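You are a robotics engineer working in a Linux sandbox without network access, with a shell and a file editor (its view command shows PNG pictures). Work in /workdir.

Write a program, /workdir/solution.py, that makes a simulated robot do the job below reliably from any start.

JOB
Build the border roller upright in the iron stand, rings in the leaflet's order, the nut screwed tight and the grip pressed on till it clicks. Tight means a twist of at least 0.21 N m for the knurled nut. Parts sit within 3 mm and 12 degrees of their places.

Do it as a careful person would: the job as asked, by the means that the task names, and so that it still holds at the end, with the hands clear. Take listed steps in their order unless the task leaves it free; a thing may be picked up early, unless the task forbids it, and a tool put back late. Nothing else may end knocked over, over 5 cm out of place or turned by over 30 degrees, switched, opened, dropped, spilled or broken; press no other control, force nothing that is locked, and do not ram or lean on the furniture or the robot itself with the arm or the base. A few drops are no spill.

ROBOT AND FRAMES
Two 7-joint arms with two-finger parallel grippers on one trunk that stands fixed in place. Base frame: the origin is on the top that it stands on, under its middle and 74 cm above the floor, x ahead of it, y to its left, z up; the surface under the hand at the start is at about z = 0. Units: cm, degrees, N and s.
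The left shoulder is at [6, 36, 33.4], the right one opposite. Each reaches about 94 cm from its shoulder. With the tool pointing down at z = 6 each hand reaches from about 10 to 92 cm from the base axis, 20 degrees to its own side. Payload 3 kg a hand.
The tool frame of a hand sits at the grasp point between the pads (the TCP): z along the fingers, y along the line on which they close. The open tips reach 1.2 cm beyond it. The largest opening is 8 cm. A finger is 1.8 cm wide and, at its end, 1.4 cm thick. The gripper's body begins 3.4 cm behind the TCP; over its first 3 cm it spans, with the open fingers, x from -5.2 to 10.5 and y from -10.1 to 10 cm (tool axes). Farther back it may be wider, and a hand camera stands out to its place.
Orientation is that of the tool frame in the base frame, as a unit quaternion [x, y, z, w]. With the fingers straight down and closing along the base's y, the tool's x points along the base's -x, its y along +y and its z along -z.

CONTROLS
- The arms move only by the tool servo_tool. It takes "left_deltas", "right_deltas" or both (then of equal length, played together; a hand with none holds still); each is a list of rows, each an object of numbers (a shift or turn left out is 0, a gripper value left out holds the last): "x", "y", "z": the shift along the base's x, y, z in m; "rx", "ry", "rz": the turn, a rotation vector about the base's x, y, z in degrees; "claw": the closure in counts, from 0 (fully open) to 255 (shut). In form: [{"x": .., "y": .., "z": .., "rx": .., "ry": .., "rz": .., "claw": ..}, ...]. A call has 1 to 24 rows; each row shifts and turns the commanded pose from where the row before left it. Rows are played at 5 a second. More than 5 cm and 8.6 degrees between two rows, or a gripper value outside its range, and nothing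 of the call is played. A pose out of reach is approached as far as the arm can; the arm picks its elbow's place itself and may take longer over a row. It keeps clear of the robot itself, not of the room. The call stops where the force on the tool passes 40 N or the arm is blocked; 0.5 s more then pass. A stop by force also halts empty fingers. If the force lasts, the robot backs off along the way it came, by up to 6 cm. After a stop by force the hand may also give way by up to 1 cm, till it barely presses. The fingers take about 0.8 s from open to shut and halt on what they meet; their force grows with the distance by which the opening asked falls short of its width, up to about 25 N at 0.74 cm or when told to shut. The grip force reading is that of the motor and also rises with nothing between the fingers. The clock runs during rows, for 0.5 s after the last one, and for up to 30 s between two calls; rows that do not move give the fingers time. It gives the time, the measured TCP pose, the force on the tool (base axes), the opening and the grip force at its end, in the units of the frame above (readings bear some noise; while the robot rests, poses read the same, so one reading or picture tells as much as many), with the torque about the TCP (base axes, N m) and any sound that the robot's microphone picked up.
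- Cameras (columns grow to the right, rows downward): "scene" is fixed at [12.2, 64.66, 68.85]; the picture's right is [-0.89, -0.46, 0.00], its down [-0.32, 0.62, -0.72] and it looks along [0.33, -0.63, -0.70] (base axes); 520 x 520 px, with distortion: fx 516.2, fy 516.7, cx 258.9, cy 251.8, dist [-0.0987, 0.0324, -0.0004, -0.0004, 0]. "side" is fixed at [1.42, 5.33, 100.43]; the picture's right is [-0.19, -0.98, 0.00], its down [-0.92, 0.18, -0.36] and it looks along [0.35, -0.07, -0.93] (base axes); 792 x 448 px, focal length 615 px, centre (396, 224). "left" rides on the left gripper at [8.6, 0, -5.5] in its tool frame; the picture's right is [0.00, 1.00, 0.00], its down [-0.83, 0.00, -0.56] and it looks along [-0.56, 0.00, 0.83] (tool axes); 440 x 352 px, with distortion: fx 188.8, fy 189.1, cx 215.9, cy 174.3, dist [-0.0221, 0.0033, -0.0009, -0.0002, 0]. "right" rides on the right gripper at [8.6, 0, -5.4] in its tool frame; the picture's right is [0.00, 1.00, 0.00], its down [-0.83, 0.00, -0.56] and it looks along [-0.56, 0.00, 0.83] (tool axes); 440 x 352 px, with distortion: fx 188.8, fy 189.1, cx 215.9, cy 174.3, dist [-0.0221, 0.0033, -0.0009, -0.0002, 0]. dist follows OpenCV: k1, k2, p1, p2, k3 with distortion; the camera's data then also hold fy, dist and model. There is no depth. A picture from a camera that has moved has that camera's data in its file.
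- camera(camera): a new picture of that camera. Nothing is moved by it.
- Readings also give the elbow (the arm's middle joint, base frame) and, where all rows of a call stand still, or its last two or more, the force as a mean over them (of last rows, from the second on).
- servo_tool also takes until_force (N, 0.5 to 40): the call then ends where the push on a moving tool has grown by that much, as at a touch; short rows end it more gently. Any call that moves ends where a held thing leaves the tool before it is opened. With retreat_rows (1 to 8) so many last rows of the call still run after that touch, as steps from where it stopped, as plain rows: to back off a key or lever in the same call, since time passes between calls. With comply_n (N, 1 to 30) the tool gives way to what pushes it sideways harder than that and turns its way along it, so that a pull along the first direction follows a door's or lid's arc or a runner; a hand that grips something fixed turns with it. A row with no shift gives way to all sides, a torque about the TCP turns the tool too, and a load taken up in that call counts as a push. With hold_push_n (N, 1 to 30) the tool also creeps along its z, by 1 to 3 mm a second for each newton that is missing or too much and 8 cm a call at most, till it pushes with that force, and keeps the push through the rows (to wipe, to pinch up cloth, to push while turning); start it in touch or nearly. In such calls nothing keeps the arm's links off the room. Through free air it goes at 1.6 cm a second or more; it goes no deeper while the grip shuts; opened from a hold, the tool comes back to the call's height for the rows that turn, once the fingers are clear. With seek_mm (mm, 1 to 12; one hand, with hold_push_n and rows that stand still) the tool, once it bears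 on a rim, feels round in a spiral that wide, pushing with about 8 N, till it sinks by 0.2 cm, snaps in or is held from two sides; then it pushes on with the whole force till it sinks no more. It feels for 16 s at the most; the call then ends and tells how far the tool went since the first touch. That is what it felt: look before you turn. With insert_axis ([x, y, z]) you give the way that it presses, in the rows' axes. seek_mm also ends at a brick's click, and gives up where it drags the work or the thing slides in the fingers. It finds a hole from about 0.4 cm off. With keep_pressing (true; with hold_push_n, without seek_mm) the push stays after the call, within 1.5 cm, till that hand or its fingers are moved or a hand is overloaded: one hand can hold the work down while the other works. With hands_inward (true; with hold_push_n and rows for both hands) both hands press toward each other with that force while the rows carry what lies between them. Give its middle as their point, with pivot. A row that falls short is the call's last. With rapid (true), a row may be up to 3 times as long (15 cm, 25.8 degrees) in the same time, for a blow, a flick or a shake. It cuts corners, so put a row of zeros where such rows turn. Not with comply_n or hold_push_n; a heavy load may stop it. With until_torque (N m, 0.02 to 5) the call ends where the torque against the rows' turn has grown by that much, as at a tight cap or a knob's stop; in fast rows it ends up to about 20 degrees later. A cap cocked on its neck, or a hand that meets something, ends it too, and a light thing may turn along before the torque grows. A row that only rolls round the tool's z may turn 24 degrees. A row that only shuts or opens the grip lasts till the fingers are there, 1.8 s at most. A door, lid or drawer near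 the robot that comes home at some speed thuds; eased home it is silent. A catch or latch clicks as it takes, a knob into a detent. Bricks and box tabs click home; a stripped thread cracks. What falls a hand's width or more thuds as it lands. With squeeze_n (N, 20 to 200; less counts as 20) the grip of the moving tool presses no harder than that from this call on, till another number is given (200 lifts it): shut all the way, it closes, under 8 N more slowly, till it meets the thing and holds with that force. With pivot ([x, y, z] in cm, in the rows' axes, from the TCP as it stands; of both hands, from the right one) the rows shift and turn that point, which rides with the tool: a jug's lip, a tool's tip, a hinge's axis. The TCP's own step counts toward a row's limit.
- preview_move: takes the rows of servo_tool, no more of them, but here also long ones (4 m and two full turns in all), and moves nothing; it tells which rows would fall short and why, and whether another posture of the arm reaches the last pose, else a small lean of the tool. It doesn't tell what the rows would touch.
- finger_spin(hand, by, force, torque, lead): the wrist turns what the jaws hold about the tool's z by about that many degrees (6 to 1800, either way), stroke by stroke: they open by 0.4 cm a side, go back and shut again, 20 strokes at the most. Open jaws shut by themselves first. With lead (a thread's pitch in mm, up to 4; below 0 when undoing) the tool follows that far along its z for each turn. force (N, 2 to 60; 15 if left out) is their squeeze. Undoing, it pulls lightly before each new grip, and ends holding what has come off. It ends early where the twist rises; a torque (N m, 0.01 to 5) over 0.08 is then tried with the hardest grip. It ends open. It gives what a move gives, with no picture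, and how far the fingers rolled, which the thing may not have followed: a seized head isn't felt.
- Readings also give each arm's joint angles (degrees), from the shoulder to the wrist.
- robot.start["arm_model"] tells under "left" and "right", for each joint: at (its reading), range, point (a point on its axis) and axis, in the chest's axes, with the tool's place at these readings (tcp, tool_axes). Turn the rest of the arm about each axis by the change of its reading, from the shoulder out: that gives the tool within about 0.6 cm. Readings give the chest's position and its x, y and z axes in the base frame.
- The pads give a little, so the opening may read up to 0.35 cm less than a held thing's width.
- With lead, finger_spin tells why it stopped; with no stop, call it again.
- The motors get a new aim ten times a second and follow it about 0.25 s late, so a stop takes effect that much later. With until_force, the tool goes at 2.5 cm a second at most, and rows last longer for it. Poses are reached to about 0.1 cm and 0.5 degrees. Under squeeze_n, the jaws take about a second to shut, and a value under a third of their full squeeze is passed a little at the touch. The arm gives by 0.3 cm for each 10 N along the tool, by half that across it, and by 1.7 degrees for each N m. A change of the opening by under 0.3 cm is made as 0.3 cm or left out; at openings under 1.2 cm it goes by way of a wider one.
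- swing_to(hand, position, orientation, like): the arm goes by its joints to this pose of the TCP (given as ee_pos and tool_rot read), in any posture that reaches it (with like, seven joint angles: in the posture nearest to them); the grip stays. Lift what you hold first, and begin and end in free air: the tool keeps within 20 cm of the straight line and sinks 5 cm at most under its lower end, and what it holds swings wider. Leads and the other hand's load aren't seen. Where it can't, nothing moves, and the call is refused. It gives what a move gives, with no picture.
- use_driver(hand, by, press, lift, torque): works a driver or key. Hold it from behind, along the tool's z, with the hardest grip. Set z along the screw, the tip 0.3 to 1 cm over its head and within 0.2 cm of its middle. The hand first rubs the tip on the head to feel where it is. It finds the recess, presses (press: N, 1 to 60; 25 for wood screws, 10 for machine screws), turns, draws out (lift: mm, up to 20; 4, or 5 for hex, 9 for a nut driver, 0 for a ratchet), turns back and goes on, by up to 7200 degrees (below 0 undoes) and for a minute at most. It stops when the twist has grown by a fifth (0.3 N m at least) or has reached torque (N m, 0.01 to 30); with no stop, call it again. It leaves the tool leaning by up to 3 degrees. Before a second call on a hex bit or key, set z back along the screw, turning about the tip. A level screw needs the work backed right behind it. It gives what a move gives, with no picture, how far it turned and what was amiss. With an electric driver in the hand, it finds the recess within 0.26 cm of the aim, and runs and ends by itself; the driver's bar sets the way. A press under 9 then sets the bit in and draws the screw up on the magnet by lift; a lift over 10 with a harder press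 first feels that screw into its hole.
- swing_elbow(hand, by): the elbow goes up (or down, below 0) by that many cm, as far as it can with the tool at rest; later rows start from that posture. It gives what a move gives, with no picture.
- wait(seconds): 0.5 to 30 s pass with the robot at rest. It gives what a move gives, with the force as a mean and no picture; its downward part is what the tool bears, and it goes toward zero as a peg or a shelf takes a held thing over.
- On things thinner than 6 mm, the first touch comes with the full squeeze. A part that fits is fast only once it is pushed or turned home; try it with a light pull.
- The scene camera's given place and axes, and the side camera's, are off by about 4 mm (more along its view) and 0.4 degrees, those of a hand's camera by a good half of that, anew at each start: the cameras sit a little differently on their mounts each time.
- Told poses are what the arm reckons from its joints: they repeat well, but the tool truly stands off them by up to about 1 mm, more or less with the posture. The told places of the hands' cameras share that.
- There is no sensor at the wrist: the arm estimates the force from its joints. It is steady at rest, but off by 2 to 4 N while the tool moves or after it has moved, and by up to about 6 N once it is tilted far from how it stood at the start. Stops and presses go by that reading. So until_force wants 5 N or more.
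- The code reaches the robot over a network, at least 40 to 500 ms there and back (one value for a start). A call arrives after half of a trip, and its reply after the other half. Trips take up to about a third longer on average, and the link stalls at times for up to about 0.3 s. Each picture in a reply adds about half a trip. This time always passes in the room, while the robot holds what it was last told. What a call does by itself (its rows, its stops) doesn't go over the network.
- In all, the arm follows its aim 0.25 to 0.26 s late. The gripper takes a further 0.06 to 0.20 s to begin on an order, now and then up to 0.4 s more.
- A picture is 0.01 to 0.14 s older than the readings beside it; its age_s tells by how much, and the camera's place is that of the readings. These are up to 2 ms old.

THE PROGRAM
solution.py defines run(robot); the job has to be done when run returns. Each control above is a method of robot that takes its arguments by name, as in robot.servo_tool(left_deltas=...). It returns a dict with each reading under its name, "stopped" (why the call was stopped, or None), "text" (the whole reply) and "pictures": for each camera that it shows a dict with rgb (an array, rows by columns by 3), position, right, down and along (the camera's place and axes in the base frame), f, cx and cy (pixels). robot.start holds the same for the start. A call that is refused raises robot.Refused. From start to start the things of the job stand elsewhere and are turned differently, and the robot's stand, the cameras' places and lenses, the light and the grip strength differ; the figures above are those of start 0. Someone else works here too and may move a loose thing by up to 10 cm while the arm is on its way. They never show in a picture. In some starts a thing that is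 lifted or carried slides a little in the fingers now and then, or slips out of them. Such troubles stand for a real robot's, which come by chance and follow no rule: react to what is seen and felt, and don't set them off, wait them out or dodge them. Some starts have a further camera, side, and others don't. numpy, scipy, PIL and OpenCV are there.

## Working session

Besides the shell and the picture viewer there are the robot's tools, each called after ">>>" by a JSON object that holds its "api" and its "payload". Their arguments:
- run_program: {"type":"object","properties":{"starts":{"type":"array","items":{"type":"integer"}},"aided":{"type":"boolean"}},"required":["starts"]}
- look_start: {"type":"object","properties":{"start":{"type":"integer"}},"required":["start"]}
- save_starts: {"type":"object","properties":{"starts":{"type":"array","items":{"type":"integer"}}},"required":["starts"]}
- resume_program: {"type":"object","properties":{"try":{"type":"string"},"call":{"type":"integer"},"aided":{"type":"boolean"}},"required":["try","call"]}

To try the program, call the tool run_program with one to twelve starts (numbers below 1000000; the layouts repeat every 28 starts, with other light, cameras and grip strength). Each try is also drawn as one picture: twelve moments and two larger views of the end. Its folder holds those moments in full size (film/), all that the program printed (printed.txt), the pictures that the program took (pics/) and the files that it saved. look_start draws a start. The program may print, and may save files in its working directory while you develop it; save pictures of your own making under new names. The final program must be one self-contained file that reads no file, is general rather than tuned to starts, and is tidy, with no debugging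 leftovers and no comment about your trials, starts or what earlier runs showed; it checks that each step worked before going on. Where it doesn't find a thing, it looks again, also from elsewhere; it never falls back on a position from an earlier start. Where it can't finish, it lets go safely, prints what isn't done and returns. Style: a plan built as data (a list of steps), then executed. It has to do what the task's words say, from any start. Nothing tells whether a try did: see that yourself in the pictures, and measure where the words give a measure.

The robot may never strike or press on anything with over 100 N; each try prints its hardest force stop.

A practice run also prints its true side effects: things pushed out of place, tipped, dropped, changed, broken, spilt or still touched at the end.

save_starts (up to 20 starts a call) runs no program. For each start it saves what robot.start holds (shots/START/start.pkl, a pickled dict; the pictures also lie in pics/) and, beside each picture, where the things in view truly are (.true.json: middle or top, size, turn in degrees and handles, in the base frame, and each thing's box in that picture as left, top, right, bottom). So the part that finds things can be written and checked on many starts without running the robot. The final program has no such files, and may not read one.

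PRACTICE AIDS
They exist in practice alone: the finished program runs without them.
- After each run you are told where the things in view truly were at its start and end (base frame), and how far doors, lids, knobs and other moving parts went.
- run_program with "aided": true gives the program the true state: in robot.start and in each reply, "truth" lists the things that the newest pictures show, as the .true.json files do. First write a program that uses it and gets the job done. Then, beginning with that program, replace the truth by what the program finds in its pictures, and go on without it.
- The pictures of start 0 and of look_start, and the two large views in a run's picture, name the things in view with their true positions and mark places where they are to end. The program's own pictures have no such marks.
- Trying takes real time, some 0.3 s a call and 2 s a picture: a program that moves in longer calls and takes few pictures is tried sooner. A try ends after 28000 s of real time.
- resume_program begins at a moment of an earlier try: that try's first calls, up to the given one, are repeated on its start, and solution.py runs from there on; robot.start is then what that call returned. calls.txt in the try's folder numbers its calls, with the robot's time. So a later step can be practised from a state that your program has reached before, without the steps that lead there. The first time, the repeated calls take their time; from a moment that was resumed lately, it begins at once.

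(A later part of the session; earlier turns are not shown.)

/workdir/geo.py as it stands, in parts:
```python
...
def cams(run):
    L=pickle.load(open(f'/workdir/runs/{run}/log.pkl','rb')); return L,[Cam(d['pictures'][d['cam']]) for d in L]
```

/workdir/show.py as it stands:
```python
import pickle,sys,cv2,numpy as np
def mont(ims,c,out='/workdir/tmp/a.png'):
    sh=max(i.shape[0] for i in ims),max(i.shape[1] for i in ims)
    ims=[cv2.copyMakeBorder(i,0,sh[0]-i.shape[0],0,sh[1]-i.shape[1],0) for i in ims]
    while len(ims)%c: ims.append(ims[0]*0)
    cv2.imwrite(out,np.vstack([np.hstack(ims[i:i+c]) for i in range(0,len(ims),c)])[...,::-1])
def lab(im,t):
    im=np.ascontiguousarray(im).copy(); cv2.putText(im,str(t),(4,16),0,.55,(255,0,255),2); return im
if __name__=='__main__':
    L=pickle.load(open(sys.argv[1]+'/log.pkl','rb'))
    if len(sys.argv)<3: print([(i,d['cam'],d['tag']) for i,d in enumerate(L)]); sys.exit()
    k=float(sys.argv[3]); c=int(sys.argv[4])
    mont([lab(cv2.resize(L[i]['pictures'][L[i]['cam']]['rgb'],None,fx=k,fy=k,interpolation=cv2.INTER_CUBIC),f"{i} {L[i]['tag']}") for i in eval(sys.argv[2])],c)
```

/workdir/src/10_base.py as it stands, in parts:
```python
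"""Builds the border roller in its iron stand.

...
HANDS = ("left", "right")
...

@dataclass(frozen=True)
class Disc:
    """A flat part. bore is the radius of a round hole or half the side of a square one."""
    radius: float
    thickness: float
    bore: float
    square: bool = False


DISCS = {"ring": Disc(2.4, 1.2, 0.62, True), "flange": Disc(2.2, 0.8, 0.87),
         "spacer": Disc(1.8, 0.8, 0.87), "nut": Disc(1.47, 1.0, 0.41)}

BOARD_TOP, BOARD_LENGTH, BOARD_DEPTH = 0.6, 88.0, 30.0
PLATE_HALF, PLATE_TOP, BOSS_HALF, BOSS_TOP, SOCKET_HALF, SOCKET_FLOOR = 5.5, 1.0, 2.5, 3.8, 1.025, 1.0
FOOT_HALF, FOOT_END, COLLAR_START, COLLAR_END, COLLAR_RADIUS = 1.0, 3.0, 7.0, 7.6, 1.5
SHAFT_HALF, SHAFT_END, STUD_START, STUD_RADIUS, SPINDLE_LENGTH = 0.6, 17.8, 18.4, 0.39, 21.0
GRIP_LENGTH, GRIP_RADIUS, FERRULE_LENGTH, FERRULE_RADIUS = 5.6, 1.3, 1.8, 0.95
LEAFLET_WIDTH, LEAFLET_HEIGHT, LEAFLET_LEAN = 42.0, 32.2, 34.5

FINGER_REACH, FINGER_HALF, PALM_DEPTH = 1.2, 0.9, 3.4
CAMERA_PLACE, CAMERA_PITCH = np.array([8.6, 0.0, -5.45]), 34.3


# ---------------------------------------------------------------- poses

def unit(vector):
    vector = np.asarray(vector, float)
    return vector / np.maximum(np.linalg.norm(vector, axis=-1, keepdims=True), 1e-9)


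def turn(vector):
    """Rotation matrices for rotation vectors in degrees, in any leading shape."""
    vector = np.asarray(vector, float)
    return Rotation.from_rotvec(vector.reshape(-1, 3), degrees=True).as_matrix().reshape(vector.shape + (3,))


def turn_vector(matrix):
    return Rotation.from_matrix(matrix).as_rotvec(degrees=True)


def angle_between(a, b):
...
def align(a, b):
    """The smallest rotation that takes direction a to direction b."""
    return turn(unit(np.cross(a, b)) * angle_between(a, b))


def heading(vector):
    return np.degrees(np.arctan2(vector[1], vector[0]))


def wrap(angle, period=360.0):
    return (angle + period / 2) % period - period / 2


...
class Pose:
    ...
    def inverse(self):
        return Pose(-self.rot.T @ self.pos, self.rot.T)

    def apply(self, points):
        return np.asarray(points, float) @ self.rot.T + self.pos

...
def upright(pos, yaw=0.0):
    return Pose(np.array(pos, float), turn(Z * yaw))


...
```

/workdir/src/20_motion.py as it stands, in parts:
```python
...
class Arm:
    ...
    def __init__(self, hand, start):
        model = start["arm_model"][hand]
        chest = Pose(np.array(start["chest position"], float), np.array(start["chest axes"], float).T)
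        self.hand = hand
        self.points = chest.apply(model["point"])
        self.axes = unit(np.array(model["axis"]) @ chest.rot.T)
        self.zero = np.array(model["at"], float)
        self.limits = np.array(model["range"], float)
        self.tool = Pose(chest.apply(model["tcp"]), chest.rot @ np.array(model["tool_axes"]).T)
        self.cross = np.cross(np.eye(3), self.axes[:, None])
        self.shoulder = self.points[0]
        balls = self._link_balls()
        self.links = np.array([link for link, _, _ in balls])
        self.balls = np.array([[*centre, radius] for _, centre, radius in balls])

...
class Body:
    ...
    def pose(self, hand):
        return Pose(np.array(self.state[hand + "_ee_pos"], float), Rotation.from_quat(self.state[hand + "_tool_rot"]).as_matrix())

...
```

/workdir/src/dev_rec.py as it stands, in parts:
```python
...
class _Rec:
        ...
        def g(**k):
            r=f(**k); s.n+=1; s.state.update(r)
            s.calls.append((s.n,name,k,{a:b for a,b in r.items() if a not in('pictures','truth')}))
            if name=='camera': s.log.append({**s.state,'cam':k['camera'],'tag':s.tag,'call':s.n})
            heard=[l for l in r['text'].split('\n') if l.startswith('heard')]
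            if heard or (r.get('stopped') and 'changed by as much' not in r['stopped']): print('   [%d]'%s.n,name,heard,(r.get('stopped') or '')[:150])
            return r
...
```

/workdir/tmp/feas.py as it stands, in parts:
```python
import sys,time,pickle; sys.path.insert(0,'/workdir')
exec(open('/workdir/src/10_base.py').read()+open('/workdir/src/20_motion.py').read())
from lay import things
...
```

View /workdir/tmp/a.png

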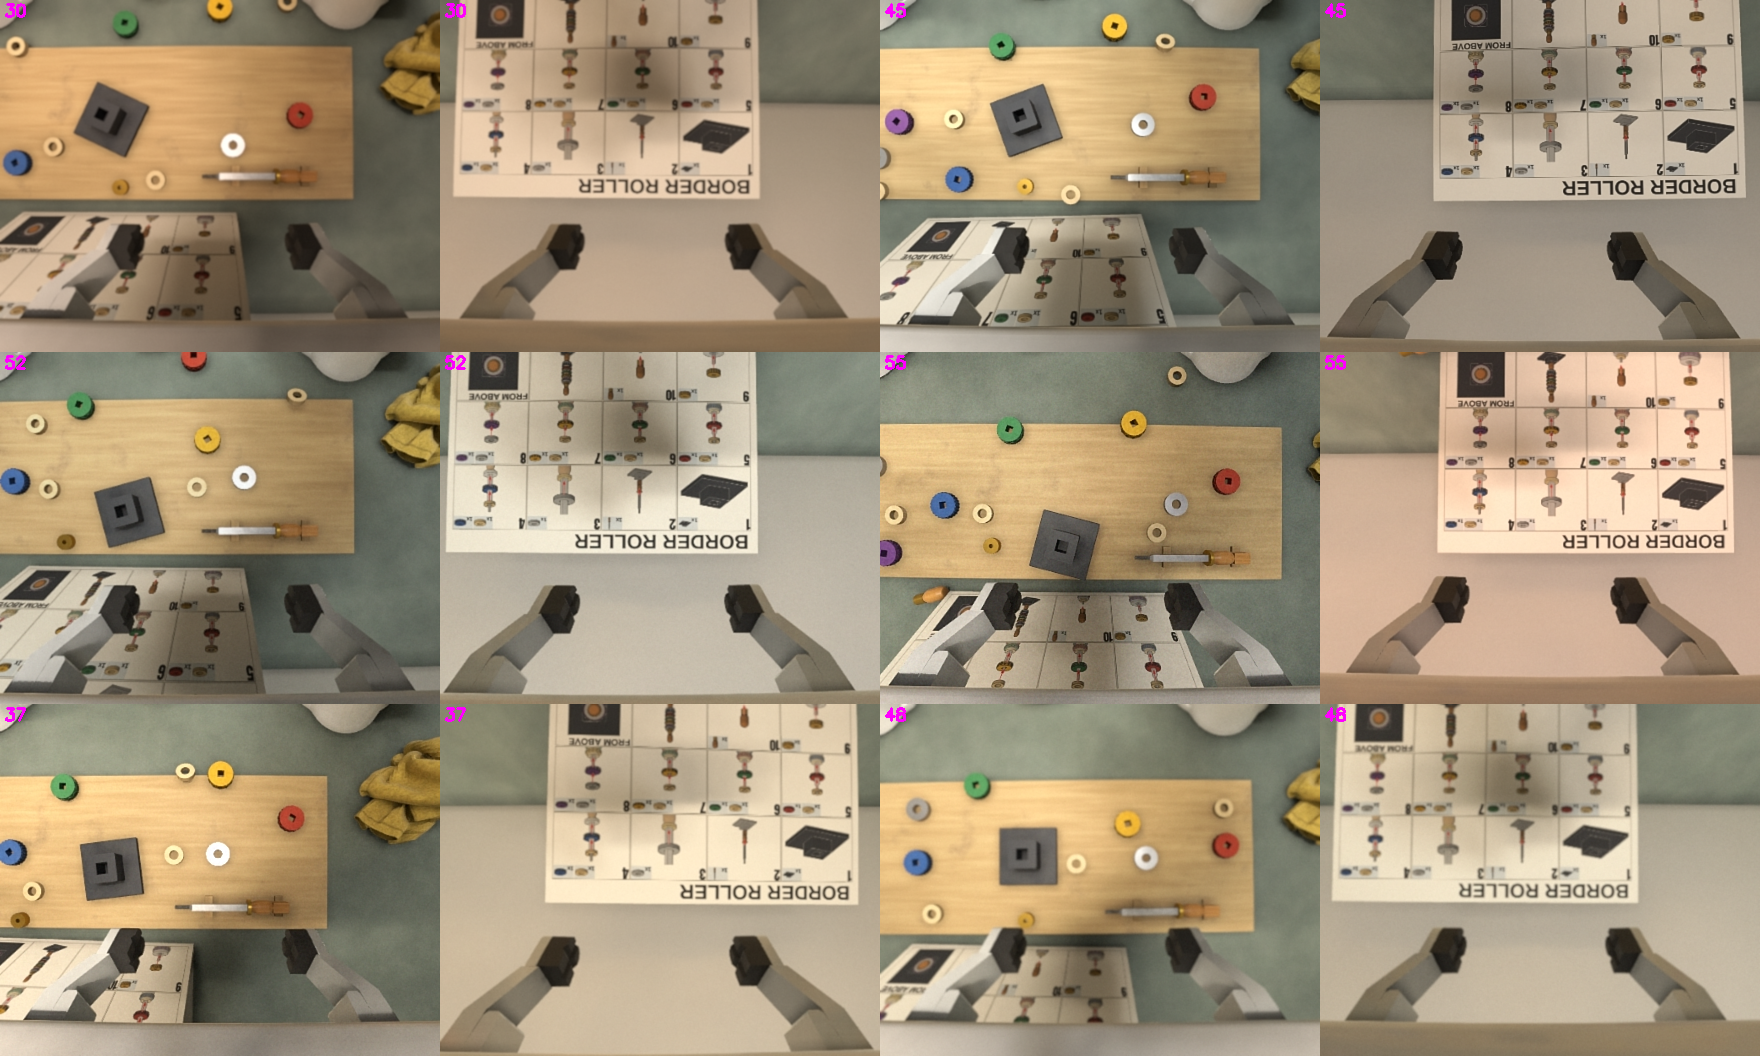

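```bash
cd /workdir && cat > src/30_sight.py <<'EOF'


# ---------------------------------------------------------------- sight

def sample(image, pixels):
    """The image at pixel places of any leading shape."""
    flat = pixels.reshape(-1, 2).astype(np.float32)
    rows = np.resize(flat, (len(flat) // 1000 + 1, 1000, 2))
    values = cv2.remap(image, rows, None, cv2.INTER_LINEAR, borderMode=cv2.BORDER_REPLICATE)
    return values.reshape(rows.shape[0] * 1000, -1)[:len(flat)].reshape(pixels.shape[:-1] + image.shape[2:])


def edge_tensor(rgb, zoom=1):
    """Products xx, xy, yy of the colour gradient per pixel, relative to the brightness round about."""
    red, green, blue = np.moveaxis(cv2.GaussianBlur(rgb.astype(np.float32), (0, 0), 0.7), -1, 0)
    grey = (red + green + blue) / 3
    layers = cv2.resize(np.dstack([grey, red - green, green - blue]), None, fx=zoom, fy=zoom, interpolation=cv2.INTER_CUBIC)
    level = cv2.resize(cv2.GaussianBlur(grey, (0, 0), 8) + 30, None, fx=zoom, fy=zoom)
    dx, dy = (cv2.Sobel(layers, cv2.CV_32F, *order, scale=zoom / 8) for order in ((1, 0), (0, 1)))
    return np.dstack([(dx * dx).sum(axis=2), (dx * dy).sum(axis=2), (dy * dy).sum(axis=2)]) / level[..., None] ** 2


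def edge_strength(tensor, normal):
    """The gradient across an edge with that normal, less the gradient along it."""
    xx, xy, yy = np.moveaxis(tensor, -1, 0)
    across = (xx * normal[..., 0] ** 2 + 2 * xy * normal[..., 0] * normal[..., 1] + yy * normal[..., 1] ** 2).clip(0)
    return (np.sqrt(across) - np.sqrt((xx + yy - across).clip(0))).clip(0)


def credit(strength):
    return strength / (strength + 0.025)


class View:
    """A picture with its camera. mount corrects the camera's told place; what the gripper hides is masked."""
    ZOOM = 2

    def __init__(self, picture, mount, tool=None, opening=8.0):
        left, _, right = np.linalg.svd(np.array([picture[axis] for axis in ("right", "down", "along")], float).T)
        self.told = Pose(np.array(picture["position"], float), left @ right)
        self.camera = self.told @ mount
        self.rgb = np.ascontiguousarray(picture["rgb"])
        self.focal = np.array([picture["f"], picture.get("fy", picture["f"])], float)
        self.centre = np.array([picture["cx"], picture["cy"]], float)
        self.distortion = picture.get("dist", [0.0] * 5)
        self.tensor = edge_tensor(self.rgb, self.ZOOM)
        self.free = np.pad(np.ones(np.array(self.rgb.shape[:2]) - 6, np.uint8), 3)
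        for corners in gripper_outline(opening) if tool else ():
            pixels = self.project(tool.apply(corners))
            cv2.fillConvexPoly(self.free, cv2.convexHull(pixels.round().astype(np.int32)), 0)

    def project(self, points):
        local = (points - self.camera.pos) @ self.camera.rot
        x, y = np.moveaxis((local[..., :2] / local[..., 2:].clip(0.01)).clip(-2, 2), -1, 0)
        k1, k2, p1, p2, k3 = self.distortion
        square = x * x + y * y
        gain = 1 + square * (k1 + square * (k2 + square * k3))
        bent = [x * gain + 2 * p1 * x * y + p2 * (square + 2 * x * x), y * gain + p1 * (square + 2 * y * y) + 2 * p2 * x * y]
        return np.stack(bent, -1) * self.focal + self.centre

    def shows(self, pixels):
        return sample(self.free, pixels) > 0

    def trace(self, points, tangents):
        """Where edge samples lie in the picture, and their normals there."""
        pixels = self.project(points)
        return pixels, unit(self.project(points + 0.05 * tangents) - pixels)[..., ::-1] * [1, -1]

    def strength(self, pixels, normals):
        return edge_strength(sample(self.tensor, (pixels + 0.5) * self.ZOOM - 0.5), normals)

    def colours(self, points):
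        pixels = self.project(points)
        return sample(self.rgb, pixels)[self.shows(pixels)].astype(float)

    def flatten(self, points):
        """The picture laid over a grid of points, and where it has something to show."""
        pixels = self.project(points)
        return sample(self.rgb, pixels), self.shows(pixels)

    def edges(self, shape, pose):
        """Points and tangents, in the shape's frame, of the edges that this camera would see."""
        eye = pose.inverse().apply(self.camera.pos)
        points, tangents = visible_edges(shape, eye, 2.5 * np.linalg.norm(eye) / self.focal[0])
        seen = self.shows(self.project(pose.apply(points)))
        return points[seen], tangents[seen]


def gripper_outline(opening):
    """Corners of convex pieces, in the tool frame, that cover the gripper as its own camera sees it."""
    def slab(z, depth, inner, outer):
        return [(x, y, z) for x in (-depth, depth) for y in (inner, outer)]
    pieces = [slab(-3.6, 3.0, -9, 9) + slab(-6.0, 3.0, -9, 9)]
    for side in (-1, 1):
        tip, neck, root = (slab(z, depth, side * (opening / 2 + inner), side * (opening / 2 + outer))
                           for z, depth, inner, outer in ((1.3, 1.0, -0.1, 1.5), (-0.9, 1.1, -0.1, 2.1), (-3.6, 1.3, 0.9, 3.9)))
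        pieces += [tip + neck, neck + root]
    return pieces


def visible_edges(shape, eye, spacing):
    """Samples along the creases and outlines of a shape that an eye, given in the shape's frame, can see."""
    points, tangents = (np.vstack(both) for both in zip(*(edge for solid in shape for edge in solid.edges(eye, spacing))))
    rays = points[:, None] + unit(eye - points)[:, None] * np.geomspace(0.06, 16, 36)[:, None]
    hidden = np.zeros(len(points), bool)
    for solid in shape:
        hidden |= solid.holds(rays).any(axis=1)
    return points[~hidden], tangents[~hidden]


def agreement(shape, poses, views, reference=None):
    """For each pose, how well the shape's edges lie on edges in the views: 0 to 1."""
    reference = reference or poses[len(poses) // 2]
    places, rots = np.array([pose.pos for pose in poses]), np.array([pose.rot.T for pose in poses])
    total, count = np.zeros(len(poses)), 0
    for view in views:
        points, tangents = view.edges(shape, reference)
        if len(points):
            pixels, normals = view.trace(points @ rots + places[:, None], tangents @ rots)
            total += np.where(view.shows(pixels), credit(view.strength(pixels, normals)), 0.1).sum(axis=1)
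            count += len(points)
    return total / max(count, 20)


def edge_offsets(view, points, tangents, reach):
    """For each edge sample: its normal, the way in pixels to the likeliest edge nearby, and the trust in it."""
    pixels, normals = view.trace(points, tangents)
    steps = np.arange(-reach - 0.5, reach + 0.51, 0.5)
    profile = view.strength(pixels[:, None] + steps[:, None] * normals[:, None], normals[:, None])
    before, here, after = profile[:, :-2], profile[:, 1:-1], profile[:, 2:]
    merit = np.where((here > before) & (here >= after), credit(here / 2) * np.exp(-(steps[1:-1] / reach) ** 2), 0)
    pick = np.arange(len(points)), merit.argmax(axis=1)
    fraction = (after - before)[pick] / (2 * (2 * here - before - after)[pick] + 1e-9)
    trust = np.where(merit[pick] > 0, credit(here[pick]) ** 2, 0)
    return normals, steps[1:-1][pick[1]] + 0.5 * fraction.clip(-0.5, 0.5), trust


def fit(shape, guess, views, shift, twist, axes=np.eye(3), reach=5.0, mount_slack=None):
    """The pose near the guess that lays the shape's edges on those in the views.

    shift and twist tell how far the guess may be off along and about the axes. With mount_slack (cm, degrees)
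    the views' common camera mount is fitted too, and the views are corrected."""
    slack = np.r_[np.broadcast_to(shift, 3), np.broadcast_to(twist, 3), np.repeat(mount_slack or (0, 0), 3)] + 1e-6
    change, pose, cameras = np.zeros(12), guess, [view.camera for view in views]
    for span in np.geomspace(reach, 1.5, 7):
        rows, misses, weights = [np.zeros((0, 12))], [], []
        for view in views:
            points, tangents = view.edges(shape, pose)
            if len(points) < 5:
                continue
            points = pose.apply(points)
            normals, offsets, trust = edge_offsets(view, points, tangents @ pose.rot.T, span)
            local = (points - view.camera.pos) @ view.camera.rot
            pull = np.c_[normals, -(normals * local[:, :2]).sum(axis=1) / local[:, 2]] * view.focal[0] / local[:, 2:]
            push = pull @ view.camera.rot.T
            rows.append(np.hstack([push @ axes, np.radians(np.cross(points - pose.pos, push)) @ axes,
                                   -pull, -np.radians(np.cross(local, pull))]))
            misses.append(offsets)
            weights.append(trust * 4 / max(1, len(points) / 40))
        if not misses:
            break
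        rows, misses, weights, step = np.vstack(rows), np.hstack(misses), np.hstack(weights), np.zeros(12)
        for _ in range(4):
            weighted = rows.T * weights / (1 + ((misses - rows @ step) / (0.35 * span)) ** 2)
            step = np.linalg.solve(weighted @ rows + np.diag(slack ** -2), weighted @ misses - change / slack ** 2)
        change += step
        pose = Pose(guess.pos + axes @ change[:3], turn(axes @ change[3:6]) @ guess.rot)
        for view, camera in zip(views, cameras):
            view.camera = camera @ Pose(change[6:9], turn(change[9:]))
    return pose


def grid(*ranges):
    """All combinations of the ranges' values, one to a row."""
    return np.stack(np.meshgrid(*ranges, indexing="ij"), -1).reshape(-1, len(ranges))


def span(half, step):
    return step * np.arange(-round(half / step), round(half / step) + 1)


def best_of(shape, guess, views, shifts=(np.zeros(3),), twists=(np.zeros(3),)):
    """The guess, shifted and turned by whichever of the given amounts agrees best with the views."""
    found = []
    for rot in turn(twists) @ guess.rot:
        poses = [Pose(guess.pos + shift, rot) for shift in shifts]
        scores = agreement(shape, poses, views, Pose(guess.pos, rot))
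        found.append((scores.max(), poses[scores.argmax()]))
    return max(found, key=lambda entry: entry[0])[1]
EOF
python3 - <<'EOF'
s=open('/workdir/src/10_base.py').read()
a=s.index('@dataclass(frozen=True)\nclass Disc'); b=s.index('FINGER_REACH')
new='''@dataclass(frozen=True)
class Solid:
    """A piece of a part along the part's z, round or square. size and bore are radii or half sides."""
    low: float
    high: float
    size: float
    top_size: float = None
    square: bool = False
    bore: float = 0.0
    square_bore: bool = False
    stretch: float = 1.0
    creased: bool = True

    def size_at(self, z):
        top_size = self.size if self.top_size is None else self.top_size
        return self.size + (top_size - self.size) * (z - self.low) / (self.high - self.low)

    def holds(self, points, skin=0.02):
        x, y, z = np.moveaxis(points, -1, 0)
        ways = {False: np.hypot(x, y), True: np.maximum(np.abs(x), np.abs(y) / self.stretch)}
        inside = (z > self.low - skin) & (z < self.high - skin) & (ways[self.square] < self.size_at(z) - skin)
        return inside & (ways[self.square_bore] > self.bore + skin) if self.bore else inside

    def edges(self, eye, spacing):
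        """Pairs of points and tangents along the rims, and along the corners or the outline seen from the eye."""
        def line(start, end):
            count = max(int(np.linalg.norm(end - start) / spacing), 1)
            return start + np.outer((np.arange(count) + 0.5) / count, end - start), np.tile(unit(end - start), (count, 1))

        def corners(size, z):
            return [np.array([x * size, y * size * self.stretch, z]) for x, y in ((1, 1), (-1, 1), (-1, -1), (1, -1))]

        def rim(size, z, square):
            if square:
                ends = corners(size, z)
                return [line(ends[i - 1], ends[i]) for i in range(4)]
            angles = np.linspace(0, 2 * np.pi, max(int(2 * np.pi * size / spacing), 8), endpoint=False)
            outward = np.c_[np.cos(angles), np.sin(angles), 0 * angles]
            return [(size * outward + z * Z, np.cross(Z, outward))]

        ends = [(self.size_at(z), z) for z in (self.low, self.high)]
        found = [edge for size, z in ends for edge in rim(size, z, self.square) if self.creased]
        found += [edge for _, z in ends if self.bore for edge in rim(self.bore, z, self.square_bore)]
        if self.square:
            return found + [line(*pair) for pair in zip(corners(*ends[0]), corners(*ends[1]))]
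        grazing = self.size_at(eye[2]) / max(np.hypot(eye[0], eye[1]), 1e-6)
        for side in (-1, 1) if abs(grazing) < 1 else ():
            outward = turn(Z * (heading(eye) + side * np.degrees(np.arccos(grazing)))) @ X
            found.append(line(*(size * outward + z * Z for size, z in ends)))
        return found

    def raised(self, by):
        return replace(self, low=self.low + by, high=self.high + by)


BOARD_TOP, BOARD_LENGTH, BOARD_DEPTH = 0.6, 88.0, 30.0
LEAFLET_WIDTH, LEAFLET_HEIGHT, LEAFLET_LEAN = 42.0, 32.2, 34.5
PLATE_HALF, PLATE_TOP, BOSS_TOP = 5.5, 1.0, 3.8
COLLAR_TOP, SHAFT_END, SPINDLE_LENGTH = 7.6, 17.8, 21.0

SHAPES = {
    "board": (Solid(-BOARD_TOP, 0, BOARD_DEPTH / 2, square=True, stretch=BOARD_LENGTH / BOARD_DEPTH),),
    "leaflet": (Solid(-0.05, 0, LEAFLET_WIDTH / 2, square=True, stretch=LEAFLET_HEIGHT / LEAFLET_WIDTH),),
    "stand": (Solid(0, PLATE_TOP, PLATE_HALF, square=True),
              Solid(PLATE_TOP, BOSS_TOP, 2.5, square=True, bore=1.025, square_bore=True)),
    "spindle": (Solid(0, 3.0, 1.0, square=True), Solid(3.0, 7.0, 1.3), Solid(7.0, COLLAR_TOP, 1.5),
                Solid(COLLAR_TOP, SHAFT_END, 0.6, square=True), Solid(SHAFT_END, 18.4, 0.6, 0.3, square=True, creased=False),
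                Solid(18.4, SPINDLE_LENGTH, 0.39)),
    "ring": (Solid(0, 1.2, 2.3, bore=0.62, square_bore=True),),
    "flange": (Solid(0, 0.8, 2.2, bore=0.87),),
    "spacer": (Solid(0, 0.8, 1.8, bore=0.87),),
    "nut": (Solid(0, 1.0, 1.47, bore=0.41),),
    "grip": (Solid(0, 2.1, 1.0, bore=0.41), Solid(2.1, 2.7, 1.0, 1.3, creased=False), Solid(2.7, 4.9, 1.3, creased=False),
             Solid(4.9, 5.5, 1.3, 1.15, creased=False), Solid(5.5, 6.0, 1.15, 0.7, creased=False),
             Solid(6.0, 6.2, 0.7, 0.1, creased=False)),
}
DISCS = ("ring", "flange", "spacer", "nut")

'''
open('/workdir/src/10_base.py','w').write(s[:a]+new+s[b:])
EOF
cat > dev.py <<'EOF'
import pickle,glob,time,sys,cv2,numpy as np
from show import mont,lab
for _f in sorted(glob.glob('/workdir/src/[0-9]*.py')): exec(compile(open(_f).read(),_f,'exec'))
np.set_printoptions(precision=2,suppress=True,linewidth=200)
NOMOUNT=Pose(np.zeros(3))
def load(run): return pickle.load(open(f'/workdir/runs/{run}/log.pkl','rb'))
def toolpose(d,h=None):
    h=h or d['cam']; return Pose(np.array(d[h+'_ee_pos'],float),Rotation.from_quat(d[h+'_tool_rot']).as_matrix())
def mkview(d,mounts=None):
    h=d['cam']; return View(d['pictures'][h],(mounts or {}).get(h,NOMOUNT),toolpose(d),d[h+'_width'])
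def truth(d,name): return [t for t in d['truth'] if t['name']==name]
def standpose(t): return upright([*t['centre'][:2],.6],t['yaw'])
def calib(L,hand):
    ds=[d for d in L if d['cam']==hand and d['tag']=='stand']; V=[mkview(d) for d in ds]; g=standpose(truth(ds[0],'iron stand')[0])
    p=fit(SHAPES['stand'],g,V,(.5,.5,.05),(.05,.05,3),reach=7,mount_slack=(.25,.3))
    return V[0].told.inverse()@V[0].camera,p,V
def overlay(v,items,size=None,k=4,centre=None,gamma=.75):
    im=cv2.resize(v.rgb,None,fx=k,fy=k,interpolation=cv2.INTER_CUBIC); im=(255*(im/255.)**gamma).astype(np.uint8); allp=[]
    for (shape,pose),col in zip(items,[(0,255,255),(255,0,255),(0,255,0)]*9):
        p,_=v.edges(shape,pose)
        if not len(p): continue
        px=(v.project(pose.apply(p))+.5)*k-.5; allp.append(px)
        for q in px.round().astype(int): cv2.circle(im,tuple(map(int,q)),1,col,-1)
    if size:
        c=((v.project(centre)+.5)*k if centre is not None else (allp[0].min(0)+allp[0].max(0))/2 if allp else np.array([220.,176])*k)
        im=cv2.getRectSubPix(im,size,tuple(map(float,c.round())))
    return im
EOF
python3 - <<'EOF'
from dev import *
ims=[]
for run in ['009_start0']+[f'020_start{s}' for s in (30,45,52,55,37,48)]:
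    L=load(run)
    for h in HANDS:
        t=time.time(); m,p,V=calib(L,h); g=standpose(truth(L[4],'iron stand')[0])
        res=[(fit(SHAPES['stand'],p,[v],(.5,.5,0),(0,0,3),reach=2).pos-p.pos)[:2] for v in V]
        print(run,h,len(V),'mount',m.pos,turn_vector(m.rot),'err',p.pos-g.pos,'%.1f'%wrap(p.yaw-g.yaw),'score %.2f'%agreement(SHAPES['stand'],[p],V)[0],'scatter',np.abs(res).max(0),'%.1fs'%(time.time()-t))
    if run in('020_start30','020_start55'): ims+=[overlay(v,[(SHAPES['stand'],p)],(520,480),3) for v in V[:3]]
mont(ims,3)
EOF
```

```text
009_start0 left 4 mount [ 0.14 -0.04  0.26] [-0.01 -0.12 -0.06] err [ 0.15 -0.04 -0.04] -0.0 score 0.69 scatter [0.01 0.02] 0.4s
009_start0 right 4 mount [-0.03 -0.17 -0.13] [-0.03  0.39 -0.08] err [-0.04  0.07 -0.08] 0.2 score 0.75 scatter [0.02 0.  ] 0.4s
020_start30 left 5 mount [ 0.02  0.12 -0.25] [-0.22  0.29 -0.04] err [-0.09  0.04 -0.04] -0.2 score 0.68 scatter [0.04 0.02] 0.4s
020_start30 right 5 mount [-0.02  0.01 -0.22] [-0.24  0.21 -0.05] err [ 0.03 -0.11 -0.07] -0.3 score 0.76 scatter [0.02 0.02] 0.4s
020_start45 left 5 mount [-0.14 -0.08 -0.28] [-0.23 -0.01  0.03] err [ 0.03  0.04 -0.02] -0.2 score 0.74 scatter [0.04 0.04] 0.4s
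020_start45 right 5 mount [ 0.08 -0.16  0.1 ] [-0.19  0.06 -0.2 ] err [-0.07  0.04 -0.08] 0.0 score 0.76 scatter [0.03 0.01] 0.4s
020_start52 left 5 mount [ 0.19 -0.27  0.08] [-0.24  0.3   0.44] err [ 0.05 -0.12  0.01] -0.1 score 0.72 scatter [0.02 0.03] 0.5s
020_start52 right 5 mount [ 0.11 -0.05 -0.  ] [-0.31  0.1  -0.06] err [ 0.12  0.08 -0.08] 0.2 score 0.74 scatter [0.02 0.02] 0.4s
020_start55 left 5 mount [ 0.07 -0.18 -0.03] [-0.23  0.36 -0.07] err [ 0.03  0.1  -0.02] -0.2 score 0.72 scatter [0.03 0.03] 0.4s
020_start55 right 5 mount [-0.29  0.11 -0.2 ] [-0.36  0.2  -0.21] err [-0.1  -0.   -0.12] -0.0 score 0.73 scatter [0.04 0.02] 0.4s
020_start37 left 5 mount [ 0.15  0.02 -0.47] [-0.42  0.16 -0.14] err [-0.02 -0.02 -0.03] -0.1 score 0.72 scatter [0.01 0.02] 0.5s
020_start37 right 5 mount [ 0.07 -0.09  0.42] [-0.46  0.16  0.2 ] err [ 0.12 -0.05 -0.08] -0.2 score 0.71 scatter [0.01 0.05] 0.4s
020_start48 left 5 mount [-0.07  0.11 -0.45] [-0.24  0.4  -0.03] err [ 0.05 -0.02 -0.04] 0.4 score 0.68 scatter [0.02 0.03] 0.4s
020_start48 right 5 mount [ 0.29 -0.03  0.25] [-0.24  0.1   0.13] err [ 0.02  0.07 -0.07] 0.1 score 0.73 scatter [0.01 0.06] 0.4s
```

View /workdir/tmp/a.png

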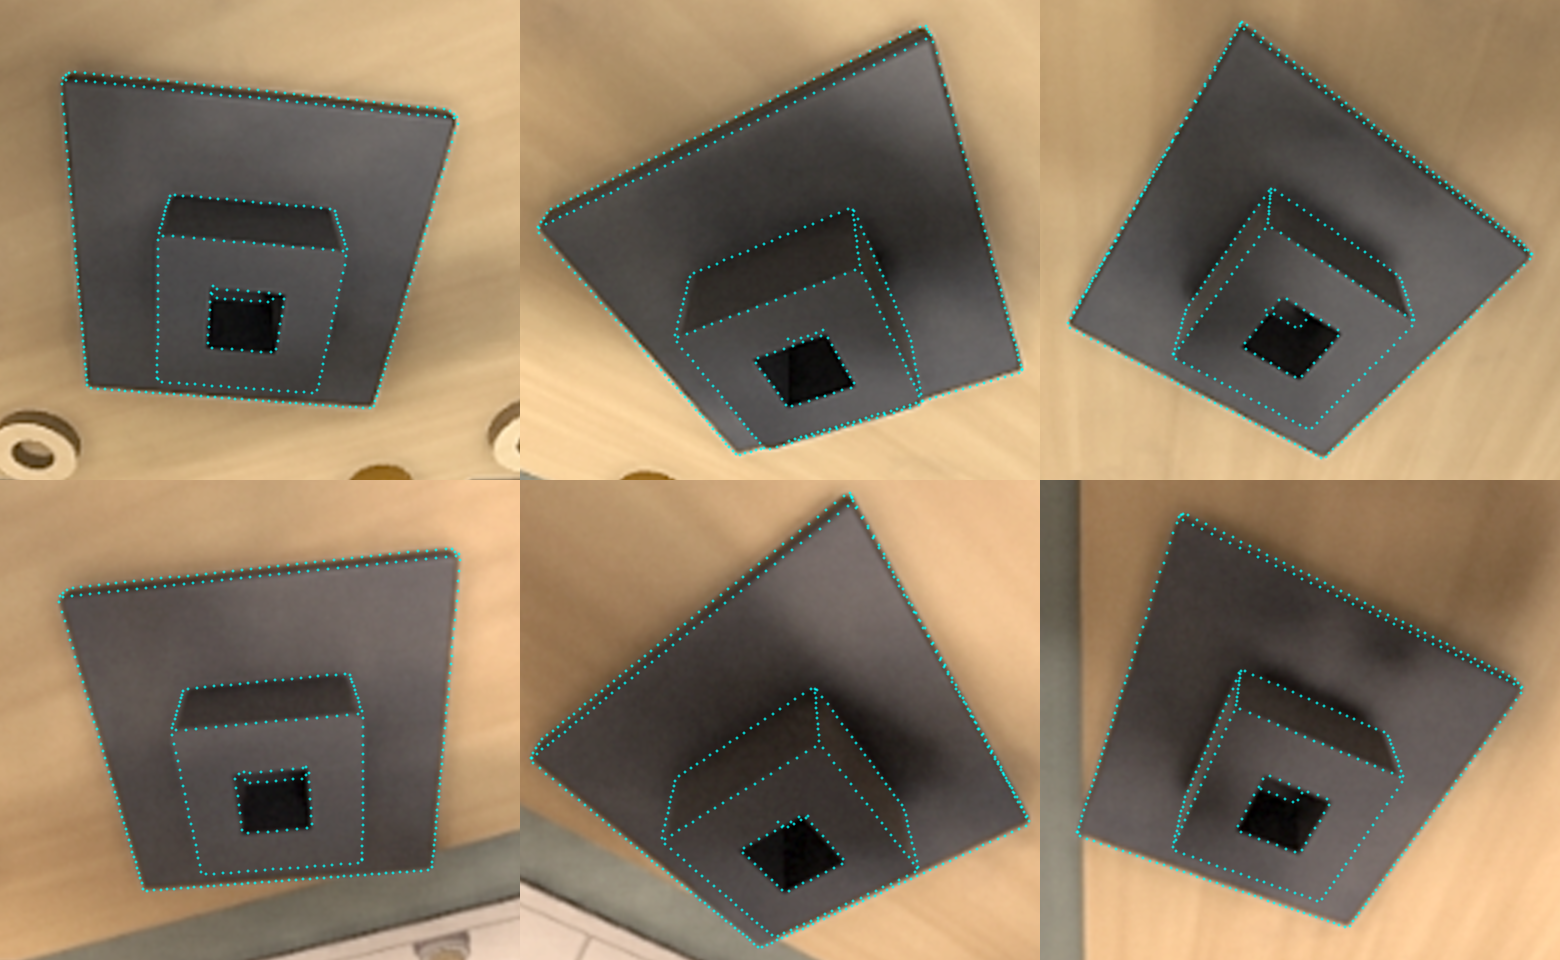

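```bash
cd /workdir && sed -i 's|self.centre = np.array(\[picture\["cx"\], picture\["cy"\]\], float)|self.centre = np.array([picture["cx"], picture["cy"]], float) - 0.5|' src/30_sight.py && python3 - <<'EOF'
from dev import *
import dev
runs=['009_start0']+[f'020_start{s}' for s in (30,45,52,55,37,48)]
Ls={r:load(r) for r in runs}
base=SHAPES['stand']
def ev(shape):
    SHAPES['stand']=shape; sc=[];z=[];rot=[]
    for r in runs[:4]:
        for h in HANDS:
            m,p,V=calib(Ls[r],h); sc.append(agreement(shape,[p],V)[0]); z.append(p.pos[2]); rot.append(turn_vector(m.rot))
    return '%.4f z%.3f'%(np.mean(sc),np.mean(z)),np.mean(rot,0)
print(ev(base))
for v in (.8,.9): print('plate',v,ev((replace(base[0],high=v),replace(base[1],low=v))))
for v in (3.7,3.9): print('boss',v,ev((base[0],replace(base[1],high=v))))
for v in (2.45,2.55): print('half',v,ev((base[0],replace(base[1],size=v))))
for v in (.98,1.06): print('sock',v,ev((base[0],replace(base[1],bore=v))))
for v in (5.45,5.55): print('ph',v,ev((replace(base[0],size=v),base[1])))
SHAPES['stand']=base
pickle.dump({r:{h:(lambda m:(m.pos,m.rot))(calib(Ls[r],h)[0]) for h in HANDS} for r in runs},open('tmp/mounts.pkl','wb'))
EOF
cat >> dev.py <<'EOF'
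def mounts(run):
    M=pickle.load(open('/workdir/tmp/mounts.pkl','rb')); return {h:Pose(*m) for h,m in M[run if run in M else '009_start0'].items()}
EOF
python3 - <<'EOF'
from dev import *
ims=[]
L=load('015_start0'); M=mounts('009_start0')
T=upright([37,-2,1.6],-93)
tower=SHAPES['spindle']+tuple(s.raised(z) for k,z in (('flange',17.6),('nut',18.4),('ring',16.4)) for s in SHAPES[k])
v=mkview(L[10],M); p=fit(tower,T,[v],.15,(0,0,0)); print(p.pos); ims.append(overlay(v,[(tower,p)],(520,520),5,np.array([37,-2,21.5])))
t=truth(L[10],'wooden grip')[0]; g=fit(SHAPES['grip'],upright(np.array(t['centre'])-2.7*Z),[v],.2,(2,2,0)); print(g.pos,g.tilt,t['centre']); ims.append(overlay(v,[(SHAPES['grip'],g)],(520,520),4))
L=load('019_start0'); print([(i,d['tag']) for i,d in enumerate(L)][:6])
V=[mkview(d,M) for d in L if d['tag']=='bare']; p=fit(SHAPES['spindle'],upright([37,-2,1.6],-90),V,.15,(.5,.5,2)); print(p.pos,p.tilt)
ims+=[overlay(V[i],[(SHAPES['spindle'],p)],(520,520),7,np.array([37,-2,20.8])) for i in (0,1,2)]
L=load('020_start52'); M=mounts('020_start52'); V=[mkview(d,M) for d in L if d['tag']=='spindle']; t=truth(L[0],'roller spindle')[0]
g=Pose(np.array(t['centre'])+10.5*Y,turn(X*90)); p=fit(SHAPES['spindle'],g,V,.3,(1,2,1)); print(p.pos-g.pos,turn_vector(p.rot@g.rot.T))
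ims.append(overlay(V[0],[(SHAPES['spindle'],p)],(520,520),2))
mont(ims,3)
EOF
```

```text
('0.7305 z0.548', array([-0.07,  0.04,  0.  ]))
plate 0.8 ('0.7297 z0.637', array([ 0.12,  0.04, -0.06]))
plate 0.9 ('0.7319 z0.591', array([ 0.03,  0.04, -0.03]))
boss 3.7 ('0.7204 z0.560', array([-0.15,  0.04,  0.01]))
boss 3.9 ('0.7313 z0.526', array([ 0.06,  0.04, -0.02]))
half 2.45 ('0.7217 z0.543', array([-0.04,  0.03,  0.01]))
half 2.55 ('0.7186 z0.553', array([-0.1 ,  0.04,  0.  ]))
sock 0.98 ('0.7277 z0.544', array([-0.04,  0.04,  0.01]))
sock 1.06 ('0.7295 z0.543', array([-0.07,  0.04,  0.  ]))
ph 5.45 ('0.7282 z0.567', array([-0.07,  0.04, -0.  ]))
ph 5.55 ('0.7273 z0.525', array([-0.05,  0.04,  0.01]))
[36.92 -2.01  1.49]
[36.89 -1.97 23.89] 0.18104861515860082 [36.9, -2.0, 26.8]
[(0, 'bare'), (1, 'bare'), (2, 'bare'), (3, 'bare'), (4, 'hover'), (5, 'hover')]
[37.19 -2.    1.6 ] 0.246396944824027
[ 0.02 -0.19  0.11] [-0.24  1.49 -0.2 ]
```

View /workdir/tmp/a.png

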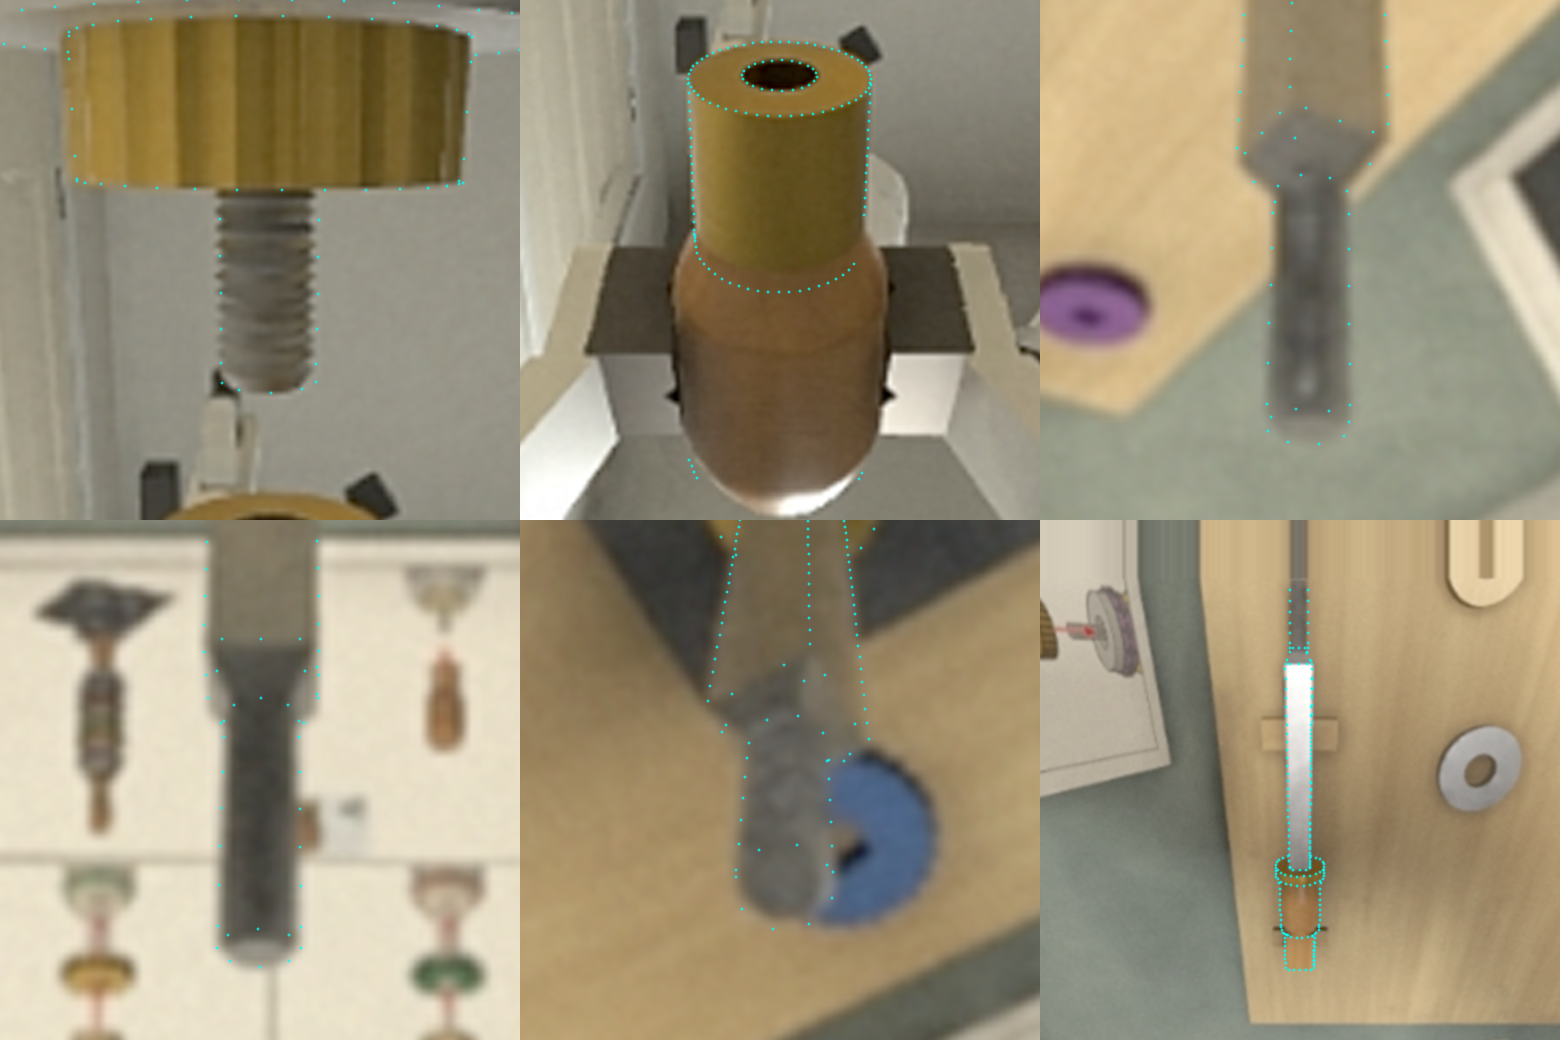

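```bash
cd /workdir && python3 - <<'EOF'
s=open('src/30_sight.py').read()
s=s.replace("visible_edges(shape, eye, 2.5 * np.linalg.norm(eye) / self.focal[0])","visible_edges(shape, eye, 2.5 / self.focal[0])")
s=s.replace("def visible_edges(shape, eye, spacing):","def visible_edges(shape, eye, fineness):").replace("solid.edges(eye, spacing)","solid.edges(eye, fineness)")
open('src/30_sight.py','w').write(s)
s=open('src/10_base.py').read()
s=s.replace('''    def edges(self, eye, spacing):
        """Pairs of points and tangents along the rims, and along the corners or the outline seen from the eye."""
''','''    def edges(self, eye, fineness):
        """Pairs of points and tangents along the rims, and along the corners or the outline seen from the eye."""
        spacing = fineness * np.linalg.norm(eye - Z * (self.low + self.high) / 2)

''')
open('src/10_base.py','w').write(s)
EOF
cat >> dev.py <<'EOF'
KIND={'metal flange':'flange','wooden spacer':'spacer','knurled nut':'nut','wooden grip':'grip','roller spindle':'spindle','iron stand':'stand'}
def kind(name): return KIND.get(name,'ring' if name.endswith(' ring') else None)
def truepose(t):
    k=kind(t['name']); c=np.array(t['centre'],float)
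    if k=='grip' and t['tilt']>45:
        d=turn(Z*t['yaw'])@X; return Pose(c+2.8*d,align(Z,-d))
    if k=='grip': return upright(c-2.8*Z)
    if k=='spindle': return Pose(c+10.5*Y,turn(X*90)) if t['tilt']>45 else upright(c-10.5*Z,t['yaw'])
    if k=='stand': return standpose(t)
    r=turn(-Y*(t['tilt'] if c[2]<3 else 0))@turn(Z*t['yaw']); return Pose(c-r[:,2]*SHAPES[k][0].high/2,r)
def nearest(d,name,p): return min(truth(d,name),key=lambda t:np.linalg.norm(np.array(t['centre'])-p))
def tune(name,cases,params,rounds=2):
    """cases: (guess,views,shift,twist); params: list of (list of (solid index, field), step)"""
    def ev(shape): return np.mean([agreement(shape,[fit(shape,g,V,a,b,reach=3)],V)[0] for g,V,a,b in cases])
    shape=SHAPES[name]; best=ev(shape)
    for r in range(rounds):
        for fields,step in params:
            for sg in (1,-1):
                while True:
                    s=list(shape)
                    for i,f in fields: s[i]=replace(s[i],**{f:round(getattr(s[i],f)+sg*step/(1+r),3)})
                    v=ev(tuple(s))
                    if v<=best: break
                    best,shape=v,tuple(s)
    print(name,'%.3f'%best,[(s.low,s.high,s.size,s.top_size,s.bore) for s in shape]); return shape
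EOF
python3 - <<'EOF'
from dev import *
cases={k:[] for k in SHAPES}
for r in ['009_start0']+[f'020_start{s}' for s in (30,45,52,55,37,48)]:
    L=load(r); M=mounts(r)
    for i,d in enumerate(L):
        tag=d['tag'].split(' ',1)
        if tag[0] in('hover','above') and len(tag)>1:
            t=nearest(d,tag[1],toolpose(d).pos+7*toolpose(d).axis*(tag[0]=='hover')); k=kind(t['name'])
            if np.linalg.norm(toolpose(d).pos-t['centre'])<10: cases[k].append((truepose(t),[mkview(d,M)],.15,(2,2,2)))
L=load('015_start0'); M=mounts('009_start0')
for i in (9,10): cases['grip'].append((truepose(truth(L[i],'wooden grip')[0]),[mkview(L[i],M)],.15,(2,2,2)))
print({k:len(v) for k,v in cases.items()})
for k in DISCS: tune(k,cases[k][:14],[([(0,'size')],.04),([(0,'bore')],.03),([(0,'high')],.05)])
tune('grip',cases['grip'],[([(0,'high'),(1,'low')],.1),([(0,'size'),(1,'size')],.04),([(1,'high'),(2,'low')],.1),([(1,'top_size'),(2,'size'),(3,'size')],.04),([(2,'high'),(3,'low')],.1),([(3,'top_size'),(4,'size')],.05),([(4,'top_size'),(5,'size')],.1),([(5,'high')],.1)])
L=load('019_start0'); c=[(upright([37.15,-2,1.6],-90),[mkview(d,M) for d in L if d['tag']=='bare'],.1,(.5,.5,1))]
for r in [f'020_start{s}' for s in (45,52,55,37)]:
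    L=load(r); c.append((truepose(truth(L[0],'roller spindle')[0]),[mkview(d,mounts(r)) for d in L if d['tag']=='spindle'],.2,(1,1,1)))
tune('spindle',c,[([(0,'high'),(1,'low')],.1),([(1,'size')],.04),([(1,'high'),(2,'low')],.1),([(2,'high'),(3,'low')],.1),([(2,'size')],.04),([(3,'high'),(4,'low')],.1),([(4,'high'),(5,'low')],.1),([(5,'size')],.03),([(5,'high')],.06)],1)
EOF
```

```text
{'board': 0, 'leaflet': 0, 'stand': 0, 'spindle': 0, 'ring': 10, 'flange': 16, 'spacer': 28, 'nut': 3, 'grip': 8}
ring 0.816 [(0, 1.25, 2.3, None, 0.605)]
flange 0.795 [(0, 0.8, 2.16, None, 0.87)]
spacer 0.808 [(0, 0.775, 1.78, None, 0.87)]
nut 0.774 [(0, 1.0, 1.53, None, 0.41)]
grip 0.569 [(0, 1.95, 1.04, None, 0.41), (1.95, 2.8, 1.04, 1.34, 0.0), (2.8, 4.9, 1.34, None, 0.0), (4.9, 5.5, 1.34, 1.1, 0.0), (5.5, 6.0, 1.1, 0.7, 0.0), (6.0, 6.2, 0.7, 0.1, 0.0)]
spindle 0.694 [(0, 2.9, 1.0, None, 0.0), (2.9, 7.0, 1.22, None, 0.0), (7.0, 7.6, 1.42, None, 0.0), (7.6, 17.9, 0.6, None, 0.0), (17.9, 18.4, 0.6, 0.3, 0.0), (18.4, 21.06, 0.36, None, 0.0)]
```

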